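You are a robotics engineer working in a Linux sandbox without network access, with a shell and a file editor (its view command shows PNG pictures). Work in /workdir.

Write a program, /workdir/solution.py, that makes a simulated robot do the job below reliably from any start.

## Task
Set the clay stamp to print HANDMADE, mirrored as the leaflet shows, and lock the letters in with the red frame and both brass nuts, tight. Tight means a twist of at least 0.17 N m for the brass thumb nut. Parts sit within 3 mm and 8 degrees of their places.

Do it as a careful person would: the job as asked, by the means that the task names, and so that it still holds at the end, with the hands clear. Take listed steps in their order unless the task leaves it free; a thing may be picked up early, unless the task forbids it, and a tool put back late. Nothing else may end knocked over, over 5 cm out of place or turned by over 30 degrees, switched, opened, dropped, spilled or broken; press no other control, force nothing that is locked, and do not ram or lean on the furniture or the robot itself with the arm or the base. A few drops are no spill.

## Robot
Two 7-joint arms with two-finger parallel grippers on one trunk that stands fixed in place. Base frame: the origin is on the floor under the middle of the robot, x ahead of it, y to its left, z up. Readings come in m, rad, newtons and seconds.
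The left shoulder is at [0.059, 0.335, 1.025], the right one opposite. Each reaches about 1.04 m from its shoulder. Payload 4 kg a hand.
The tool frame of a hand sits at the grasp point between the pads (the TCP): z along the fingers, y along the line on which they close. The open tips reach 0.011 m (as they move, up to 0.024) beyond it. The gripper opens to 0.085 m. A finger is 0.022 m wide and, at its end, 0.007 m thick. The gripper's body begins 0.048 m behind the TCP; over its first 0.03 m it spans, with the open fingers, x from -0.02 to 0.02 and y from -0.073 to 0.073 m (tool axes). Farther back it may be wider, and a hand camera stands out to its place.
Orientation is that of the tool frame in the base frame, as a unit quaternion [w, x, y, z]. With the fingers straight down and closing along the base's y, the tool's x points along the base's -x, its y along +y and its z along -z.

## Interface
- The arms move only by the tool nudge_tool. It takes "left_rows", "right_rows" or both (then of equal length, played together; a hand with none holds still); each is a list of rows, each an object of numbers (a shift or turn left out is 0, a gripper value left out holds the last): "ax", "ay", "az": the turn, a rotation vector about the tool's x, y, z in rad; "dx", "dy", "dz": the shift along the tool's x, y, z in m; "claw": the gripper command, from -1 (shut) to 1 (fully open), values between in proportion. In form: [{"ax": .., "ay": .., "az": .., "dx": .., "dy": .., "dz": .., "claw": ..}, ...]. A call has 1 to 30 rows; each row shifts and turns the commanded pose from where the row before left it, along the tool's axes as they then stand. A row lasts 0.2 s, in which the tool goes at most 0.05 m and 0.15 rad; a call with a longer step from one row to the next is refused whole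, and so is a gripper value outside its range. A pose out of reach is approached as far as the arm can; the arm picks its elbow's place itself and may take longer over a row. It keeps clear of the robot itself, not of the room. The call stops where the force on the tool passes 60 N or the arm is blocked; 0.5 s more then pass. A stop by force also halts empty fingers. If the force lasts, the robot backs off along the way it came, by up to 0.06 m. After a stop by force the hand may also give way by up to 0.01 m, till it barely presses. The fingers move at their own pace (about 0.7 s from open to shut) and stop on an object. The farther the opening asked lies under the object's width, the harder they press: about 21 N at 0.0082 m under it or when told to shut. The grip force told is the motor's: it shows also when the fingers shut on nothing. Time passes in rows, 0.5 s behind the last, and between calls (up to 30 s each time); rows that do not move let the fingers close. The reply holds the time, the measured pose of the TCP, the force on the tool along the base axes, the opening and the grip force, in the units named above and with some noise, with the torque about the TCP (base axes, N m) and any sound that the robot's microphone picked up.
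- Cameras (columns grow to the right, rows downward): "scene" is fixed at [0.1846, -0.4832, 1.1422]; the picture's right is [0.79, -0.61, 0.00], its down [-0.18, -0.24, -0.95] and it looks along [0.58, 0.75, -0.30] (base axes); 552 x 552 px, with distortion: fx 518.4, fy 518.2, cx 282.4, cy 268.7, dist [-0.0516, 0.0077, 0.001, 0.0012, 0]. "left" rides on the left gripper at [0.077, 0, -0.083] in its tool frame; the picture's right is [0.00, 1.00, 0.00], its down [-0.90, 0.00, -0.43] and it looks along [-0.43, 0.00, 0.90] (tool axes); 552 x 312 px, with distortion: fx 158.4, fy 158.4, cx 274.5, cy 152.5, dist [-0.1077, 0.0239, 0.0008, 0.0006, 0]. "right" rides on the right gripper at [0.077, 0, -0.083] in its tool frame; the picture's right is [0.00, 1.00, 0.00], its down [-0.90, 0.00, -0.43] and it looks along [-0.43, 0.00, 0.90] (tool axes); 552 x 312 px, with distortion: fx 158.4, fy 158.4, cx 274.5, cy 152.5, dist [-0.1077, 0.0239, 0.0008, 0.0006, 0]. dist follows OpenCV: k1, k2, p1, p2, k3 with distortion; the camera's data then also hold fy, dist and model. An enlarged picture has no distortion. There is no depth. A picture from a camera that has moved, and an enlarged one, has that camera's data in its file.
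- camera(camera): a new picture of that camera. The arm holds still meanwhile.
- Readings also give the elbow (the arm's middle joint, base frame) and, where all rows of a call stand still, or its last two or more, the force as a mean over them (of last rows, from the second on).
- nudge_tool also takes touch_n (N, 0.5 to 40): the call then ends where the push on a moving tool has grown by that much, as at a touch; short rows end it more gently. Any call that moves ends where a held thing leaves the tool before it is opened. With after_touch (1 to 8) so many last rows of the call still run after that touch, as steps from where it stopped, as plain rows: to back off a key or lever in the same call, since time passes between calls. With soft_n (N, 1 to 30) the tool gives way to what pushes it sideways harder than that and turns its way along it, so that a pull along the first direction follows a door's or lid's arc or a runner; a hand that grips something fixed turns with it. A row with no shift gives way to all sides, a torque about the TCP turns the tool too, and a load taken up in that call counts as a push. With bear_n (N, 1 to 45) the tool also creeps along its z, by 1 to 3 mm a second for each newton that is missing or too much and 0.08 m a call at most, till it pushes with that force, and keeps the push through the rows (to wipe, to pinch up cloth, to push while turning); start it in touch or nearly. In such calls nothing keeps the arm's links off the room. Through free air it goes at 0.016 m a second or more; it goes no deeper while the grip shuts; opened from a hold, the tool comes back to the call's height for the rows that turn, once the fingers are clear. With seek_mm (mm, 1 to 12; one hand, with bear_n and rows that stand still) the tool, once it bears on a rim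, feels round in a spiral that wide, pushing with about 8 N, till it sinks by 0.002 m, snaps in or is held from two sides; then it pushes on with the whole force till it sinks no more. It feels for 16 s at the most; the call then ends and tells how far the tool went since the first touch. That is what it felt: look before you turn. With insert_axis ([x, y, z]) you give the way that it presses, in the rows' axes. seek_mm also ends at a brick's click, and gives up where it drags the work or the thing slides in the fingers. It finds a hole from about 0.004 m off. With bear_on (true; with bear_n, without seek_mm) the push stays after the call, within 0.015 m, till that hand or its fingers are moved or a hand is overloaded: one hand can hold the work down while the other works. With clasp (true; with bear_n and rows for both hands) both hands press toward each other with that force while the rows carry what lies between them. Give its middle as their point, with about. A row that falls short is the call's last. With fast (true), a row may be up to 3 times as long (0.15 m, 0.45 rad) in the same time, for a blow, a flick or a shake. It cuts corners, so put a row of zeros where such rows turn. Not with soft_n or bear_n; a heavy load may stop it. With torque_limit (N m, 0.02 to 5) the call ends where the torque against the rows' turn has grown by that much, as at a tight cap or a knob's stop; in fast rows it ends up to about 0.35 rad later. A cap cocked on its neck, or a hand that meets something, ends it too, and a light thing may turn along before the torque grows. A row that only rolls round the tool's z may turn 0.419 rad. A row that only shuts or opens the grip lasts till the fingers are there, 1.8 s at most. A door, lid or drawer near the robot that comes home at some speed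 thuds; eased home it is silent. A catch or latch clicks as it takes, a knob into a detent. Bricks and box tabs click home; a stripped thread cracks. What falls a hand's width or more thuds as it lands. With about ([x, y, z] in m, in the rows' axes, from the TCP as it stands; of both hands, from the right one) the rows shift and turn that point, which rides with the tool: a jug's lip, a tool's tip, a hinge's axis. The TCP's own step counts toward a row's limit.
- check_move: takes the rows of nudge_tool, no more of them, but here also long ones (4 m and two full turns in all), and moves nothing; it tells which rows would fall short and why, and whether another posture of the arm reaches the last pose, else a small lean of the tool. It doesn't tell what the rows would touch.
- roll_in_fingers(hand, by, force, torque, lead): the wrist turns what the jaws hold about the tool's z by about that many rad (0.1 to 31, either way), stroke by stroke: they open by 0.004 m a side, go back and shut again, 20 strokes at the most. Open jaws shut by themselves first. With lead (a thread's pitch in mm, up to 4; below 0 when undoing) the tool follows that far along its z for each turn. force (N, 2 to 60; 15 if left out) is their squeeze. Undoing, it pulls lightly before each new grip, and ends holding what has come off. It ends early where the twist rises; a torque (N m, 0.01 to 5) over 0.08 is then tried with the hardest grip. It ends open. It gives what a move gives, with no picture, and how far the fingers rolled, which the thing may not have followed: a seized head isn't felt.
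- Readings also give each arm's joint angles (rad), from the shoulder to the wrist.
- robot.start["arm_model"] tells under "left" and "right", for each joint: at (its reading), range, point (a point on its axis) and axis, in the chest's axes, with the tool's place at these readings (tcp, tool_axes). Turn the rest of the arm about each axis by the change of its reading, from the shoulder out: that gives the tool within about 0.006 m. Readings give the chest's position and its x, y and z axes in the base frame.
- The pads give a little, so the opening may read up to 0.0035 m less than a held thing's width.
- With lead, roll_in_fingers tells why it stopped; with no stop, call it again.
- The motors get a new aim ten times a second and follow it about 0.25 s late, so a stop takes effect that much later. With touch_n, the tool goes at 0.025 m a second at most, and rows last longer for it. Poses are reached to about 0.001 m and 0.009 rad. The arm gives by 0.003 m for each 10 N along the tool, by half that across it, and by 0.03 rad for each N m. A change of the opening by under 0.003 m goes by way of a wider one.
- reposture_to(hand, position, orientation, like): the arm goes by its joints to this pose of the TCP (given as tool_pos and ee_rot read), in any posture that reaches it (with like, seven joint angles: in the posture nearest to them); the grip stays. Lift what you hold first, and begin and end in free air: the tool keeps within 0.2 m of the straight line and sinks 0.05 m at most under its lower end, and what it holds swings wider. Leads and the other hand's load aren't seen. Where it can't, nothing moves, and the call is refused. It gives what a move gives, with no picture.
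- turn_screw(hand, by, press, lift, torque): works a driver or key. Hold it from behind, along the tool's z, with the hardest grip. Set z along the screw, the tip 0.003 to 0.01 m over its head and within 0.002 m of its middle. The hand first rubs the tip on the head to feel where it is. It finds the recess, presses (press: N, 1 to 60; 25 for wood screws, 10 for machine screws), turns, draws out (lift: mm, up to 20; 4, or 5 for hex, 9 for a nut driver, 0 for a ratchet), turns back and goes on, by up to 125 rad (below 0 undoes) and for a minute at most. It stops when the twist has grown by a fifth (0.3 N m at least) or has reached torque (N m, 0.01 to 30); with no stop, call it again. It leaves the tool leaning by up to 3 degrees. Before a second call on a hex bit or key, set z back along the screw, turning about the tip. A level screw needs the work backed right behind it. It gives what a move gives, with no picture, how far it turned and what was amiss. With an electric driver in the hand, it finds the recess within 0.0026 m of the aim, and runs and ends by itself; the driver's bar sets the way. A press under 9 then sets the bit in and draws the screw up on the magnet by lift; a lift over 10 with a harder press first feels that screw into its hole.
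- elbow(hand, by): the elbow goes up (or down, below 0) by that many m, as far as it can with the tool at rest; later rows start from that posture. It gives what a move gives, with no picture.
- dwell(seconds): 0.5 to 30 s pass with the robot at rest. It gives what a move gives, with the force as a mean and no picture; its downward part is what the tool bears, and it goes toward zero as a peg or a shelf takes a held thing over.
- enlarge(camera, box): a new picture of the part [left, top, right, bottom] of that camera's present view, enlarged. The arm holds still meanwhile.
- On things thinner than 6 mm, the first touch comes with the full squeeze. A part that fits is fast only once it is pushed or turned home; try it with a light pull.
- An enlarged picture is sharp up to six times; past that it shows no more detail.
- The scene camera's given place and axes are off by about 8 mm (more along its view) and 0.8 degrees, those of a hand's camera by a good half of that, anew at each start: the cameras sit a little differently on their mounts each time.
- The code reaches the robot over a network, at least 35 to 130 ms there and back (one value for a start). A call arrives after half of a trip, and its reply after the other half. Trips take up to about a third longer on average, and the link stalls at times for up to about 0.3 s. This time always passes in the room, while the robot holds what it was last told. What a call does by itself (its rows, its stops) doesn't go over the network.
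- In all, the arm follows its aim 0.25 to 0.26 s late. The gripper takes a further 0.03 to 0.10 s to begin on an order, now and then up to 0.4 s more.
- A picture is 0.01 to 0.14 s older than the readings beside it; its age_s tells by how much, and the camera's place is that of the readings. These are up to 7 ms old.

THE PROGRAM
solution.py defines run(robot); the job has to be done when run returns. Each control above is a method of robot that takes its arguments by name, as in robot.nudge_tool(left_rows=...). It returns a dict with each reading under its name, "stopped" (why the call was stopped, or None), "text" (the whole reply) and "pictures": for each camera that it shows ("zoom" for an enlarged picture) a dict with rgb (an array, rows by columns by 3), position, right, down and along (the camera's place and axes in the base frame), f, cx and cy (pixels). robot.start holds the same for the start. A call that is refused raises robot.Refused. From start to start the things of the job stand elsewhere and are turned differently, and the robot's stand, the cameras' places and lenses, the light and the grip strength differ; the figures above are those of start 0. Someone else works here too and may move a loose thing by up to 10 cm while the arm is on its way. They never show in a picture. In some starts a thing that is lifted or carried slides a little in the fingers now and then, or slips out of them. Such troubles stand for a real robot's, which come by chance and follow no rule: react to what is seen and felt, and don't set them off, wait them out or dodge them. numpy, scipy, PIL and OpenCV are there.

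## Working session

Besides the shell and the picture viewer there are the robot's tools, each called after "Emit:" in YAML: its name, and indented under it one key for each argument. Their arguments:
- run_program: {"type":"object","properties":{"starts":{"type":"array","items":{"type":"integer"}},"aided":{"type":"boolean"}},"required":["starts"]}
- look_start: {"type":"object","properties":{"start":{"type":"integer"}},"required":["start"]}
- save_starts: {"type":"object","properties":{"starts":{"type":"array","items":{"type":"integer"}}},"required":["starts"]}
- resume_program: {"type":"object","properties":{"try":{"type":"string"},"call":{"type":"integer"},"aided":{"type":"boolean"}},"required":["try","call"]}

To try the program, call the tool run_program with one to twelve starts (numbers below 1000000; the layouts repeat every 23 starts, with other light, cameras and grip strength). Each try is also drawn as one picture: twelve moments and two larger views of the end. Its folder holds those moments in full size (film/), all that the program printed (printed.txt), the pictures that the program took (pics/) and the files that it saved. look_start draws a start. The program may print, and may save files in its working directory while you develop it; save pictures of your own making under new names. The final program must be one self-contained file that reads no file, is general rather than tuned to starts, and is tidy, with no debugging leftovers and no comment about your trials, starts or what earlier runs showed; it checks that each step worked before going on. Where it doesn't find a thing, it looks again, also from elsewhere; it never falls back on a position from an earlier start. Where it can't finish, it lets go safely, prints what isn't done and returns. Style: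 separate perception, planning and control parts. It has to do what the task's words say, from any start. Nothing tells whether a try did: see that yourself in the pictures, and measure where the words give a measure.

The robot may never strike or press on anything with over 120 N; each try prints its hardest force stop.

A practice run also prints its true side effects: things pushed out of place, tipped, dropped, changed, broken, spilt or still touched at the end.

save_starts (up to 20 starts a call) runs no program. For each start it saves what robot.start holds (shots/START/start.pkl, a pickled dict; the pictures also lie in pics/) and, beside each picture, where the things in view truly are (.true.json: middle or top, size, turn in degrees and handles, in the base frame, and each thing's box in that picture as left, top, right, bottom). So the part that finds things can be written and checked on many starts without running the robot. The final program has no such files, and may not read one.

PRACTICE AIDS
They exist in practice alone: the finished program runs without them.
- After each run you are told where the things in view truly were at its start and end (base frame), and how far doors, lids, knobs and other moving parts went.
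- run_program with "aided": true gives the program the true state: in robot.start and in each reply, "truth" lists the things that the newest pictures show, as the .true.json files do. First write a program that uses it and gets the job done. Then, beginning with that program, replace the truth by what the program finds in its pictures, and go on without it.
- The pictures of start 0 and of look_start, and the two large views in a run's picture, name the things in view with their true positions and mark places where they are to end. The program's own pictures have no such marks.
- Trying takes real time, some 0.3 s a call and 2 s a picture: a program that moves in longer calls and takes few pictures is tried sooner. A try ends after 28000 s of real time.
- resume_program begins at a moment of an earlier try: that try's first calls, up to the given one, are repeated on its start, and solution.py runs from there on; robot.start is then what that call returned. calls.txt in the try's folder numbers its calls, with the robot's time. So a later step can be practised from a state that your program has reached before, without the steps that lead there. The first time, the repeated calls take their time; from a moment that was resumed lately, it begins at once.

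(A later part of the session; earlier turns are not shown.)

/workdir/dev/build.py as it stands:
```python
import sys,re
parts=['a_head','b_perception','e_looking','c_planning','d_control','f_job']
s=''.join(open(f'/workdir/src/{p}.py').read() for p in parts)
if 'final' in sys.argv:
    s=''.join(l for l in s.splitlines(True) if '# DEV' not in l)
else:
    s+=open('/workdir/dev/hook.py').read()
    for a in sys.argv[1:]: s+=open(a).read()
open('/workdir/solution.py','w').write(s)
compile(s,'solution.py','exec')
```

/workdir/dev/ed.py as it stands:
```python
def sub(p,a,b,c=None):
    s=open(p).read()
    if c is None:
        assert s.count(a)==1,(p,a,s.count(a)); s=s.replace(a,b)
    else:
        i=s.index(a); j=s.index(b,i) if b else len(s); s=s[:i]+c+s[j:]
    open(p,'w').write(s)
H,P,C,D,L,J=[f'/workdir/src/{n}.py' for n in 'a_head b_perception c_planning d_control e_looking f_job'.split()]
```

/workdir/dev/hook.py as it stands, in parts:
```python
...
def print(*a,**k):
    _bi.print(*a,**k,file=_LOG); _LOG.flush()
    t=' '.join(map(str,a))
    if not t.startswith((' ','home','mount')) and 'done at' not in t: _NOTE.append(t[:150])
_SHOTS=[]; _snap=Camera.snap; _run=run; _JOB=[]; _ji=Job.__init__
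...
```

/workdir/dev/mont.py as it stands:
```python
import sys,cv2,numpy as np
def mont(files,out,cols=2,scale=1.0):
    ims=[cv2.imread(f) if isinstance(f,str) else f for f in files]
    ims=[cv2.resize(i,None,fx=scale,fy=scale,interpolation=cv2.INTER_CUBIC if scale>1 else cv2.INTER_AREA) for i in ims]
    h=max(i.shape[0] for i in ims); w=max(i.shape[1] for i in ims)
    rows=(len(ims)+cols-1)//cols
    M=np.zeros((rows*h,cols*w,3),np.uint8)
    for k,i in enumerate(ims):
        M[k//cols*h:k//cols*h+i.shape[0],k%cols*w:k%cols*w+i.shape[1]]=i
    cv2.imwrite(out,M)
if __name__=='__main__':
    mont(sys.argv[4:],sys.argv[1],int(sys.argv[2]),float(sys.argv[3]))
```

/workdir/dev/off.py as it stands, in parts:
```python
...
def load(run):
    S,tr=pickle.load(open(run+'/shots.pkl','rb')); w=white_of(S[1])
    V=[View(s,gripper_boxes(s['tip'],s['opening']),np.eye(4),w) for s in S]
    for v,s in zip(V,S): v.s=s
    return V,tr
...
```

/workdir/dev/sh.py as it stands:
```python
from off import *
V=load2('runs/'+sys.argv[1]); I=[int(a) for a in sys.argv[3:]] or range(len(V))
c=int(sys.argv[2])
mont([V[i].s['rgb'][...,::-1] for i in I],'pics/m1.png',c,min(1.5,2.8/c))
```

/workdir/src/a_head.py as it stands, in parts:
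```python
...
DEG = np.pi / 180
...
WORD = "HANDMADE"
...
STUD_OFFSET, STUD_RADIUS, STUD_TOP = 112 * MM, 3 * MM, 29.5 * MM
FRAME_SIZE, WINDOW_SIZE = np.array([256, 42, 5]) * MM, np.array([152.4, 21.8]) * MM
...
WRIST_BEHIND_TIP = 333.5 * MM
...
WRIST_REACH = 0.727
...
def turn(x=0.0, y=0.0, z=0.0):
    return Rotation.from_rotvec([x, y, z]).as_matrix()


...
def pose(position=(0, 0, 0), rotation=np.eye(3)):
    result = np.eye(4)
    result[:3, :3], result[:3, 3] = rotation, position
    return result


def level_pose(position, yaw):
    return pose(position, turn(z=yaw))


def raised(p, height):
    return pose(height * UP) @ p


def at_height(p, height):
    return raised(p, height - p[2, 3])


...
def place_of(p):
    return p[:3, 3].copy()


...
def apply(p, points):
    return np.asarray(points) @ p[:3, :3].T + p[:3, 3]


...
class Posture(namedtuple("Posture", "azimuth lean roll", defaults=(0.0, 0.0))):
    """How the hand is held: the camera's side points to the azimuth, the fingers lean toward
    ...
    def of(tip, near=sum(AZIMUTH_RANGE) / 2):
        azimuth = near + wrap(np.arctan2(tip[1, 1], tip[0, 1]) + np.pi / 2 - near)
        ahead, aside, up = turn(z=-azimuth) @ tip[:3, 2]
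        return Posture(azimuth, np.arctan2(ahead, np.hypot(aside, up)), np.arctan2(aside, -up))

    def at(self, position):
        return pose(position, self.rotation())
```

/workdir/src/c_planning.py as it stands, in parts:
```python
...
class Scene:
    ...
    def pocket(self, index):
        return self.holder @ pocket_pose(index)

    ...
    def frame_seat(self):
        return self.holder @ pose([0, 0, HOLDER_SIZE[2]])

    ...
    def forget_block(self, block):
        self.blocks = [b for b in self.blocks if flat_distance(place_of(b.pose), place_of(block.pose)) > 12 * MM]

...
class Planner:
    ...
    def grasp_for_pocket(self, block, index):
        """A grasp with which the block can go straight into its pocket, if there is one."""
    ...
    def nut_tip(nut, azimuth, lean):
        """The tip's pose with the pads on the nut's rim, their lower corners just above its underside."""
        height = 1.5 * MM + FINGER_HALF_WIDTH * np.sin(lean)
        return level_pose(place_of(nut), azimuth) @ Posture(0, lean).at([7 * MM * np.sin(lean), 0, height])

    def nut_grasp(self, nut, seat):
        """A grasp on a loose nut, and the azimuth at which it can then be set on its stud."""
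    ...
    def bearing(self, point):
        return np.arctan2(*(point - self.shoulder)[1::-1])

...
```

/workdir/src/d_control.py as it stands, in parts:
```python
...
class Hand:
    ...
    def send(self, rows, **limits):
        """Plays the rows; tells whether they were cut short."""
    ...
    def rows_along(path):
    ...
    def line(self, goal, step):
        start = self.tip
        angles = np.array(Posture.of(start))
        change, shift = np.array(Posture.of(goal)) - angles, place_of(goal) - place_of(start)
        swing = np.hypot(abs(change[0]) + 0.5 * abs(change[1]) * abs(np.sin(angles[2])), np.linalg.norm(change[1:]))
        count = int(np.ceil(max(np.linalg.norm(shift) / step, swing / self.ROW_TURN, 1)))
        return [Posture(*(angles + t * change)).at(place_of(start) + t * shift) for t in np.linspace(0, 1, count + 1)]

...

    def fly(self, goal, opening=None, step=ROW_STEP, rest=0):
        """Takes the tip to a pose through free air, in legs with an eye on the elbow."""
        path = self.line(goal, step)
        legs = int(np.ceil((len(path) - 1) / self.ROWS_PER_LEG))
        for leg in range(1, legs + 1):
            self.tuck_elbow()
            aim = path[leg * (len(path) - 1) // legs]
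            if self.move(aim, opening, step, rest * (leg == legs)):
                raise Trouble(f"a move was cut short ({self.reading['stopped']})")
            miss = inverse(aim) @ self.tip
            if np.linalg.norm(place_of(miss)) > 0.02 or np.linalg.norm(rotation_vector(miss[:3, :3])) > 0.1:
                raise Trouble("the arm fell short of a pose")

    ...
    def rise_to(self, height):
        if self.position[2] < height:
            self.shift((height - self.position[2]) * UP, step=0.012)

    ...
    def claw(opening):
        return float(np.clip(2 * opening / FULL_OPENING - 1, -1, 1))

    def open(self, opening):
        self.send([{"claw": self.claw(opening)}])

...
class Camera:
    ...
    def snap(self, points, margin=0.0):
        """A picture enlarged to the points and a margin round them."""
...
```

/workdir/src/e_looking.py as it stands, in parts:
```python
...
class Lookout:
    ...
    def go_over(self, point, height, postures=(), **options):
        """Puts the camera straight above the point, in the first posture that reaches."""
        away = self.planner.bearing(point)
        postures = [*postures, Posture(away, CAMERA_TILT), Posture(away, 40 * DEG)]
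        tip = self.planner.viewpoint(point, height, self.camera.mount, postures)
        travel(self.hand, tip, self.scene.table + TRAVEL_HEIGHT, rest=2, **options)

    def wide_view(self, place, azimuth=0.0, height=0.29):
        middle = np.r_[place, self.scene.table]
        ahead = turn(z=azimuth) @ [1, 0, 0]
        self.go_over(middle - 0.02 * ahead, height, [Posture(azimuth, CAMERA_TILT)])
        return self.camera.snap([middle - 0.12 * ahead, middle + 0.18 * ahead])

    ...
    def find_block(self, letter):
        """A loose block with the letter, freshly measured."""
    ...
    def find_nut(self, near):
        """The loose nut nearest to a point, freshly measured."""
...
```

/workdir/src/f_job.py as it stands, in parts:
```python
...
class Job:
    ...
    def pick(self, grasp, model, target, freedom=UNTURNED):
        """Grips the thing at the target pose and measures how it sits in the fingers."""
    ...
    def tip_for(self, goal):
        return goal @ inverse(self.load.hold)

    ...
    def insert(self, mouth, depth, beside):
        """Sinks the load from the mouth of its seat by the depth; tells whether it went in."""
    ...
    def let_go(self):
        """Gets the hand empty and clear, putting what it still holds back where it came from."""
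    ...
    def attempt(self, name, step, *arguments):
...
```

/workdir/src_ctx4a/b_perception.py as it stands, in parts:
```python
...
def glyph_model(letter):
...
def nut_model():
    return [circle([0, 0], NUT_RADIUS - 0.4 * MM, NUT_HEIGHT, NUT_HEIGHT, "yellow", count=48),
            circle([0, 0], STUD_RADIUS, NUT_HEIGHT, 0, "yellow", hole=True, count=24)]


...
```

View /workdir/pics/m1.png

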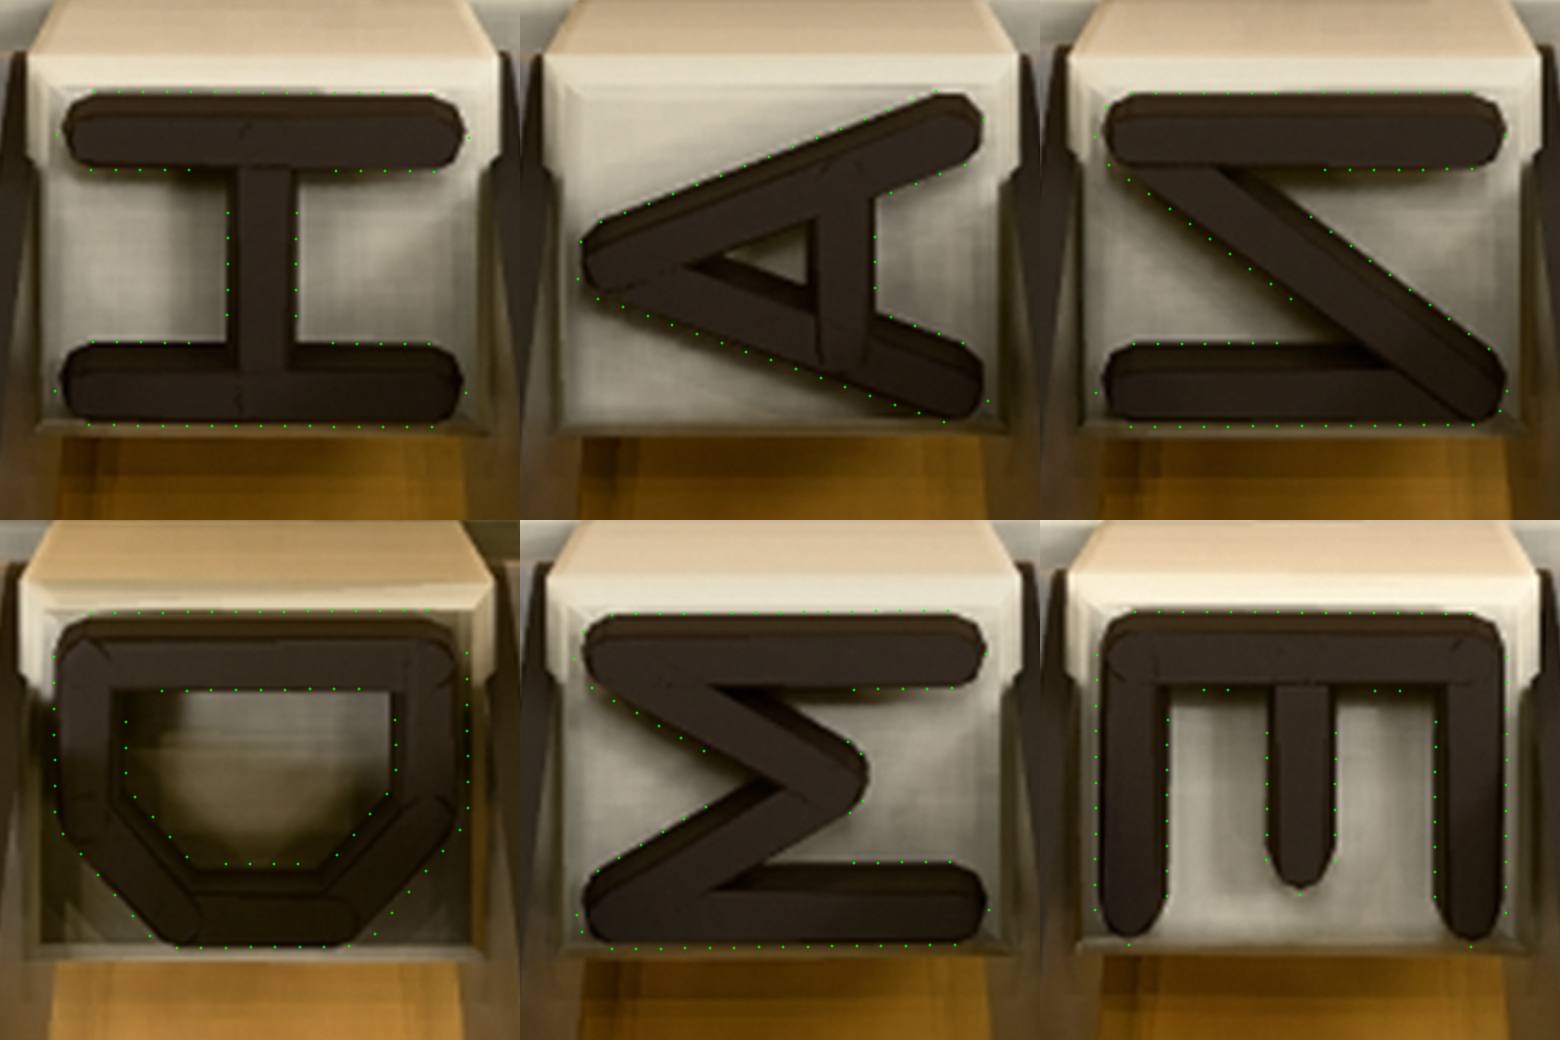

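```bash
cd /workdir; python3 dev/sh.py 027_start3 3 71 72 76 77 78 79 80 81 83
```

```text
(no output)
```

View /workdir/pics/m1.png

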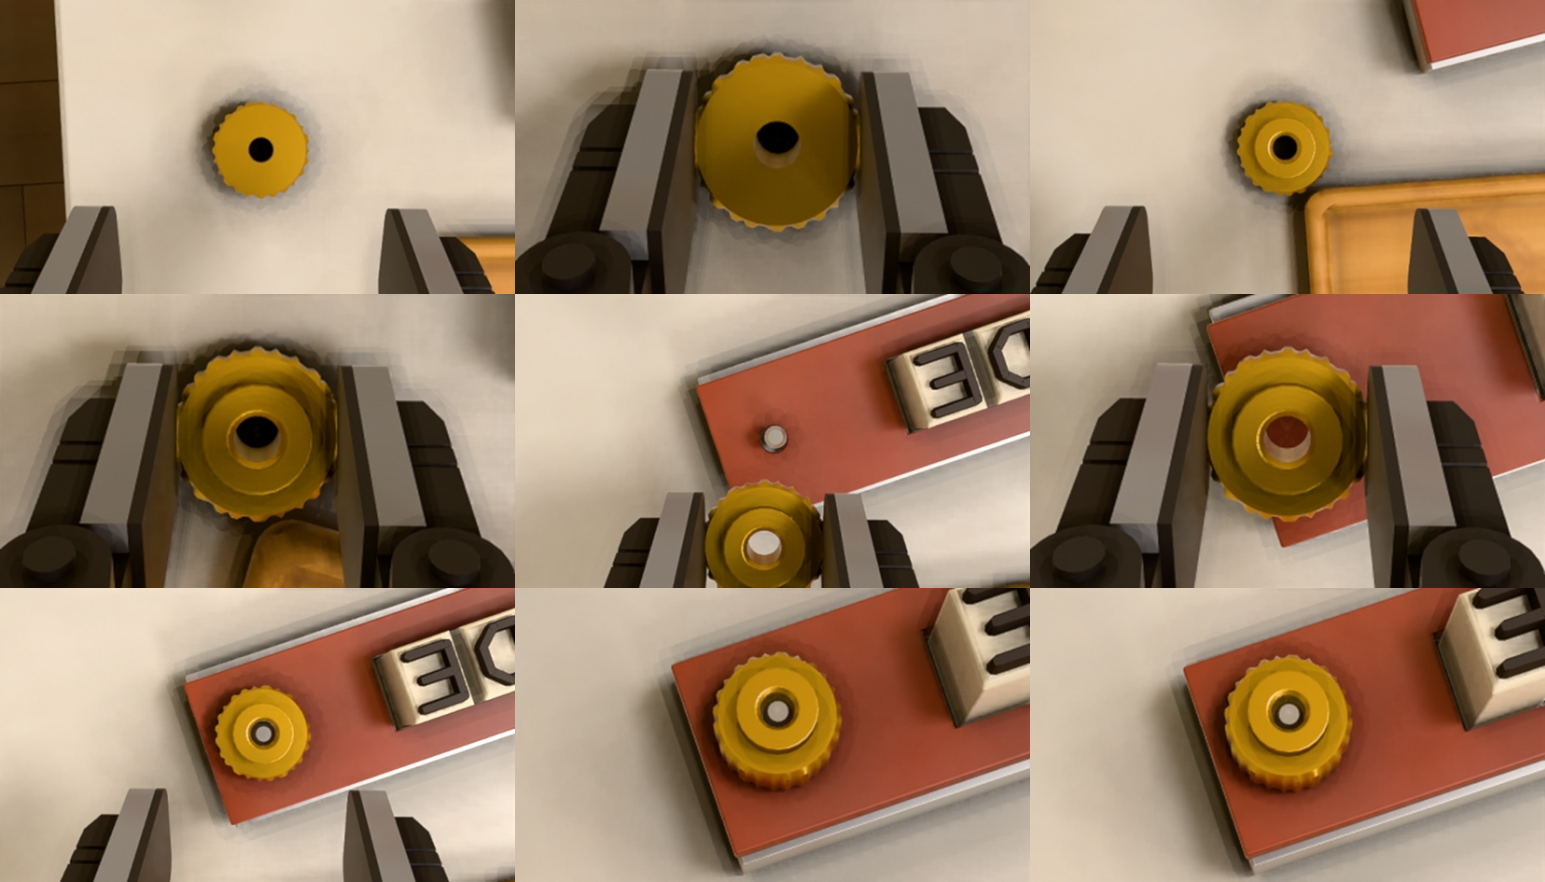

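```bash
cd /workdir; for s in 1 21 22; do sed -n '/letter 8 (E): done/,$p' runs/027_start$s/log.txt | head -12; done; grep -h -B1 -A2 " rail" runs/027_start{0,5,9,10,14,15,17,18,3}/log.txt | grep -E "rail|frame"; cat dev/kin.py; t=$(grep -n "short" runs/027_start1/calls.txt | head -3); echo "$t"; head -c 600 runs/027_start1/calls.txt
```

```text
letter 8 (E): done at 357 s
   [55 inspect_frame 362.0]
   [56 inspect_frame 363.4]
  frame [0.8687 0.088  0.7529] [ -0.16  -0.09 -93.93] 0.16 0.97 624
  rail [-93.9   0.   21. ] [0.54204381 0.01001971 0.75045804]
frame: the arm fell short of a pose
home [ 0.164  0.08   0.026  1.684 -0.003  1.374  1.435] 377.5 None
   [57 inspect_frame 382.3]
   [58 inspect_frame 383.7]
  frame [0.7369 0.135  0.7523] [ -0.    -0.   -93.83] 0.0 0.0 1
   [59 wide_view 385.4]
   [60 inspect_frame 388.3]
letter 8 (E): done at 379 s
   [55 inspect_frame 384.6]
   [56 inspect_frame 386.3]
  frame [0.8476 0.0326 0.7531] [ -0.18  -0.21 -84.53] 0.25 0.99 622
  rail [-84.5  -0.   22.5] [0.54666818 0.137349   0.7508325 ]
frame: the arm fell short of a pose
home [ 0.201  0.084  0.063  1.681 -0.002  1.379  1.429] 401.1 None
   [57 inspect_frame 405.8]
   [58 inspect_frame 407.5]
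  frame [0.74   0.1252 0.7454] [  1.79   0.38 -86.34] 1.66 0.02 12
   [59 wide_view 409.2]
   [60 inspect_frame 412.3]
letter 8 (E): done at 462 s
   [63 inspect_frame 468.3]
   [64 inspect_frame 469.9]
  frame [0.8602 0.1056 0.7534] [ -0.01   0.01 -74.55] 0.02 0.98 581
  rail [-74.5  -0.   21. ] [0.55898996 0.05234398 0.75072508]
frame: the arm fell short of a pose
home [0.178 0.08  0.037 1.684 0.    1.375 1.428] 485.6 None
   [65 inspect_frame 490.7]
   [66 inspect_frame 492.3]
  frame [0.7515 0.0862 0.7527] [  0.     0.   -87.69] 0.0 0.01 7
   [67 wide_view 494.3]
   [68 inspect_frame 497.3]
  frame [0.8539 0.1532 0.753 ] [  0.02  -0.02 -84.54] 0.03 0.98 630
  rail [-84.5  -0.   15. ] [0.5490646  0.07633456 0.75069556]
  frame [0.8318 0.0823 0.7534] [  0.18  -0.08 -88.71] 0.18 0.98 615
  rail [-88.7  -0.   15. ] [0.54914745 0.04815118 0.75067654]
  frame [0.8542 0.1049 0.7531] [ -0.03  -0.25 -82.12] 0.23 0.97 625
  rail [-82.1  -0.   18. ] [0.55724402 0.06624601 0.75106146]
  frame [0.8559 0.1392 0.753 ] [  -0.14   -0.1  -103.63] 0.15 0.97 575
  rail [-103.6    0.    15. ] [0.55713236 0.06621653 0.7504781 ]
  frame [0.8499 0.1396 0.7534] [   0.06    0.09 -108.93] 0.09 0.99 571
  rail [-108.9    0.    15. ] [0.55067298 0.09836567 0.75081659]
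  frame [0.8369 0.1418 0.7536] [ -0.29  -0.08 -96.89] 0.26 0.98 593
  rail [-96.9   0.   12. ] [0.55959592 0.0637535  0.75087869]
  frame [0.8344 0.0524 0.7533] [ -0.25  -0.05 -83.49] 0.23 0.98 625
  rail [-83.5   0.   18. ] [0.55578006 0.05418691 0.75100458]
  frame [0.8452 0.1113 0.7536] [  0.27  -0.02 -93.  ] 0.24 0.98 620
  rail [-93.   0.  15.] [0.56124424 0.08862124 0.75118896]
  frame [0.8439 0.1039 0.7537] [  0.11  -0.05 -82.44] 0.11 0.98 563
  rail [-82.4  -0.   16.5] [0.54761186 0.07322664 0.7511882 ]
from off import *
M=pickle.load(open('/workdir/shots/4/start.pkl','rb'))['arm_model']['left']
def fk(q):
    T=np.eye(4); pts=[]
    for p,a,q0,qq in zip(M['point'],M['axis'],M['at'],q):
        p=np.array(p); a=np.array(a)/np.linalg.norm(a); R=turn(*(a*(qq-q0)))
        pts.append(apply(T,p)+[0,0,1.0247])
        T=T@pose(p-R@p,R)
    t=T@pose(M['tcp'],np.array(M['tool_axes']).T); t[2,3]+=1.0247
    return t@pose([0,0,.024]),np.array(pts)
def ik(tip,q0,up=1.0):
    def f(q):
        t,p=fk(q)
        return np.r_[(place_of(t)-place_of(tip))*100,rotation_vector(t[:3,:3]@tip[:3,:3].T)*30,up*q[2]*.3]
    r=least_squares(f,q0); return r.x,np.abs(r.fun[:6]).max()
if __name__=='__main__':
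    for P,az,le in [((.40,.28,1.05),-90,0),((.40,.28,1.05),0,0),((.36,.28,1.08),-60,0),((.45,.25,1.0),-60,0),((.58,0,.76),-185,0),((.58,.25,.76),-185,0),((.58,0,.76),100,25),((.63,.25,.76),100,25),((.63,.25,.76),130,25),((.75,0,.76),-90,25),((.7,.32,.76),-90,25),((.6,.1,.76),0,60),((.6,.1,.76),-90,60),((.6,.1,.76),90,60),((.6,.1,.76),0,-30),((.6,.1,.76),-90,-30),((.6,.1,.76),90,-30)]:
        q=np.array([0,.5,0,1.4,0,1.2,0.])
        for t in np.linspace(0,1,8): q,e=ik(Posture(az*t*DEG,le*t*DEG).at(P),q)
        print(P,az,le,q,round(e,3),fk(q)[1][3])

1 2.3 s nudge_tool
2 3.1 s nudge_tool
3 4.6 s nudge_tool
4 9.4 s reposture_to
5 10.8 s nudge_tool
6 12.1 s nudge_tool
7 14.1 s nudge_tool
8 14.1 s enlarge
9 16.5 s nudge_tool
10 16.5 s enlarge
11 18.3 s nudge_tool
12 18.3 s enlarge
13 19.9 s nudge_tool
14 21.9 s nudge_tool
15 21.9 s enlarge
16 23.1 s nudge_tool
17 25.1 s elbow
18 26.4 s nudge_tool
19 28.3 s nudge_tool
20 28.4 s enlarge
21 33.4 s elbow
22 34.8 s nudge_tool
23 36.5 s nudge_tool
24 36.6 s enlarge
25 38.0 s nudge_tool
26 39.9 s nudge_tool
27 40.0 s enlarge
28 41.6 s nudge_tool
29 42.7 s nudge_tool
30 42.8 s enlarge
31 43.6 s nudge
```

```bash
cd /workdir; awk '$2>362 && $2<379' runs/027_start1/calls.txt; cat > dev/t14.py <<'E'
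from off import *
exec(open('/workdir/src/c_planning.py').read())
sh=np.array([0.059,0.335,1.025])
for P,yaw,roll in [((0.8687,0.088,0.7529),-93.9,21),((0.8476,0.0326,0.7531),-84.5,22.5),((0.8602,0.1056,0.7534),-74.5,21),((0.8542,0.1049,0.7531),-82.1,18),((0.8344,0.0524,0.7533),-83.5,18),((0.8559,0.1392,0.753),-103.6,15)]:
    way=level_pose(P,yaw*DEG); middle=(FRAME_SIZE[1]+WINDOW_SIZE[1])/4
    tip=way@Posture(0,0,roll*DEG).at([0,-middle,.0025])@pose([0,0,.0035])
    b=tip@pose([0,0,-.012])
    print([round(np.linalg.norm(apply(t,[0,0,-WRIST_BEHIND_TIP])-sh),4) for t in (tip,raised(tip,.035),at_height(b,.806))])
E
python3 dev/t14.py; python3 - <<'E'
import pickle,numpy as np
M=pickle.load(open('/workdir/shots/4/start.pkl','rb'))['arm_model']['left']
for k in M: print(k,M[k])
E
```

```text
293 362.1 s enlarge
294 363.4 s nudge_tool
295 363.5 s enlarge
296 365.1 s nudge_tool
297 366.9 s nudge_tool
298 367.9 s nudge_tool
299 369.4 s nudge_tool
300 373.8 s nudge_tool
301 377.5 s reposture_to
302 378.8 s nudge_tool
[np.float64(0.7175), np.float64(0.7202), np.float64(0.7183)]
[np.float64(0.721), np.float64(0.7235), np.float64(0.7217)]
[np.float64(0.7234), np.float64(0.7261), np.float64(0.7248)]
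[np.float64(0.7231), np.float64(0.7261), np.float64(0.7251)]
[np.float64(0.7231), np.float64(0.7261), np.float64(0.7252)]
[np.float64(0.7209), np.float64(0.7242), np.float64(0.7235)]
at [-0.68906, 0.63303, -1.25629, 1.57568, 0.61069, 1.38125, 2.51327]
range [[-3.05433, 3.05433], [-2.19911, 2.19911], [-3.05433, 3.05433], [0.03491, 2.53073], [-3.05433, 3.05433], [-2.04204, 2.04204], [-3.05433, 3.05433]]
point [[0.06, 0.33, -0.1284], [0.0566, 0.3341, 0.0], [0.1486, 0.4182, 0.1696], [0.2421, 0.4927, 0.3428], [0.4053, 0.3678, 0.3074], [0.4894, 0.3065, 0.2876], [0.4896, 0.3064, 0.1202]]
axis [[0.0, 0.0, -1.0], [-0.6359, 0.7718, 0.0], [0.4566, 0.3762, 0.8062], [0.395, 0.7263, -0.5625], [0.7949, -0.5771, -0.187], [0.5876, 0.8091, 0.0009], [0.0017, -0.0001, -1.0]]
slides [False, False, False, False, False, False, False]
tcp [0.4898, 0.3063, -0.0219]
tool_axes [[-1.0, -0.0002, -0.0017], [-0.0002, 1.0, -0.0001], [0.0017, -0.0001, -1.0]]
```

View /workdir/runs/027_start1/film.png

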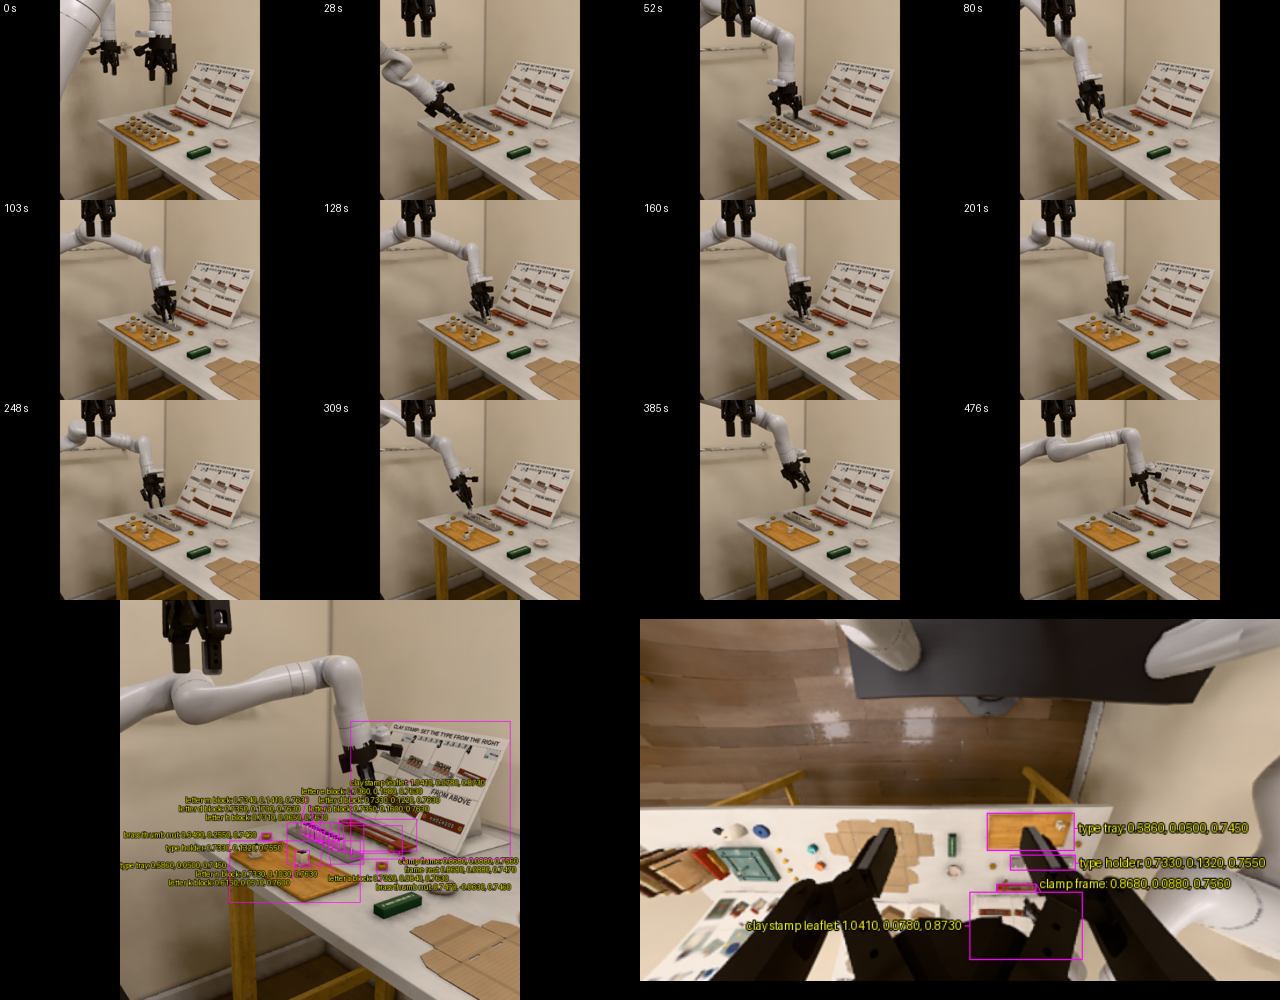

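```bash
cd /workdir; cat > dev/t14.py <<'E'
from off import *
sh=np.array([0.059,0.335,1.025])
for run,i,P,yaw,roll in [(1,56,(0.8687,0.088,0.7529),-93.9,21),(21,56,(0.8476,0.0326,0.7531),-84.5,22.5),(22,64,(0.8602,0.1056,0.7534),-74.5,21)]:
    s=pickle.load(open(f'/workdir/runs/027_start{run}/shots.pkl','rb'))[i]['tip']
    way=level_pose(P,yaw*DEG); middle=(FRAME_SIZE[1]+WINDOW_SIZE[1])/4
    tip=way@Posture(0,0,roll*DEG).at([0,-middle,.0025])@pose([0,0,.0035])
    g=at_height(tip@pose([0,0,-.012]),.806)
    a,b=np.array(Posture.of(s)),np.array(Posture.of(g))
    print(place_of(s),a/DEG,b/DEG)
    print([round(float(np.linalg.norm(apply(Posture(*(a+t*(b-a))).at(place_of(s)*(1-t)+t*place_of(g)),[0,0,-WRIST_BEHIND_TIP])-sh)),4) for t in np.linspace(0,1,9)])
E
python3 dev/t14.py; python3 -c "
import numpy as np
p=np.array([[0.0566, 0.3341, 0.0],[0.2421, 0.4927, 0.3428],[0.4894, 0.3065, 0.2876]])
print(np.linalg.norm(np.diff(p,axis=0),axis=1))"
```

```text
[0.84 0.05 0.82] [-0.09 25.65  0.14] [-93.9   0.   21. ]
[0.7083, 0.7182, 0.7296, 0.7396, 0.7461, 0.7475, 0.7432, 0.7332, 0.7183]
[ 0.83 -0.01  0.83] [-0.36 25.54 -0.04] [-84.5  -0.   22.5]
[0.7215, 0.7304, 0.7402, 0.7486, 0.7536, 0.7539, 0.7488, 0.7379, 0.7217]
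[0.84 0.07 0.82] [ 0.2  25.41 -0.16] [-74.5   0.   21. ]
[0.7001, 0.7119, 0.7241, 0.7346, 0.7421, 0.7453, 0.7436, 0.7368, 0.7248]
[0.42080405 0.31444359]
```

```bash
cd /workdir; cp -r src src_ctx5a; python3 - <<'E'
import sys; sys.path.insert(0,'dev')
from ed import *
sub(D,'''    def fly(self, goal, opening=None, step=ROW_STEP, rest=0):
        """Takes the tip to a pose through free air, in legs with an eye on the elbow."""
        path = self.line(goal, step)
''','''    def drawn_in(self, tip):
        """The pose, shifted level toward the shoulder if the wrist would be out of reach."""
        x, y, z = apply(tip, [0, 0, -WRIST_BEHIND_TIP]) - self.shoulder
        excess = max(1 - np.sqrt(WRIST_REACH ** 2 - z ** 2) / np.hypot(x, y), 0)
        return pose([-excess * x, -excess * y, 0]) @ tip

    def fly(self, goal, opening=None, step=ROW_STEP, rest=0):
        """Takes the tip to a pose through free air, in legs with an eye on the elbow."""
        path = [self.drawn_in(tip) for tip in self.line(goal, step)]
''')
E
cat > dev/x2.py <<'E'

def _main(robot):
    job=Job(robot); scene=job.scene; hand=job.hand; lookout=job.lookout; planner=job.planner; camera=job.camera
    job.attempt("survey",job.prepare)
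    rng=np.random.default_rng(int(abs(scene.tray[0,3]*1e6)))
    def drop(goal):
        hand.rise_to(job.safe_height)
        path=hand.line(at_height(goal,job.safe_height),0.004)
        f=rng.uniform(0.05,1.0)
        hand.fly(path[int(f*(len(path)-1))],step=0.02)
        rows=hand.rows_along(hand.line(at_height(goal,job.safe_height),0.02))[:2]
        rows[0]['claw']=hand.claw(hand.opening+0.006)
        at=hand.position
        hand.send(rows); job.load=None
        hand.open(0.05)
        print('drop',round(f,2),at)
    def truth(view):
        t=_SHOTS[-1]['truth']; return t if isinstance(t,list) else t.get('things')
    T={}
    def wide():
        for p in ((0.60,scene.tray[1,3]),(0.76,scene.holder[1,3])):
            v=lookout.wide_view(p)
            for i,t in enumerate(truth(v)): T[t['name'],tuple(t['centre'])]=t
    for index in rng.permutation(8)[:4]:
        try:
            block=lookout.find_block(WORD[index])
            grasp=planner.grasp_for_pocket(block.pose,index)
            if not grasp: continue
            job.pick(grasp,glyph_model(WORD[index]),block.pose); scene.forget_block(block)
            drop(pose([-0.02,0,0])@job.tip_for(scene.pocket(index)))
        except Trouble as t: print(t); job.let_go()
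    for side in (-1,1):
        try:
            seat=scene.frame_seat()@pose([side*STUD_OFFSET,0,.005])
            nut=lookout.find_nut(place_of(seat))
            grasp,az=planner.nut_grasp(nut,seat)
            job.pick(grasp,nut_model(),level_pose(place_of(nut),Posture.of(grasp.tip).azimuth))
            goal=seat if side>0 else pose(apply(scene.tray,[rng.uniform(-.15,.15),rng.uniform(-.03,.08),0]))
            drop(planner.nut_tip(goal,az,25*DEG))
        except Trouble as t: print(t); job.let_go()
    wide()
    for t in list(T.values()):
        if ('block' in t['name'] and t['tilt']>5) or 'nut' in t['name']:
            print(' ',t['name'],t['centre'],t['tilt'],t['foot_top_z'])
            c=np.array(t['centre'])
            try:
                lookout.go_over(c,0.17,opening=0.05); camera.snap(c,0.04)
                lookout.go_over(c+turn(z=planner.bearing(c))@[-.06,0,0],0.17); camera.snap(c,0.04)
            except Trouble as t: print(t)
    hand.rise_to(0.95)
E
python3 dev/build.py dev/x2.py
```

```text
(no output)
```

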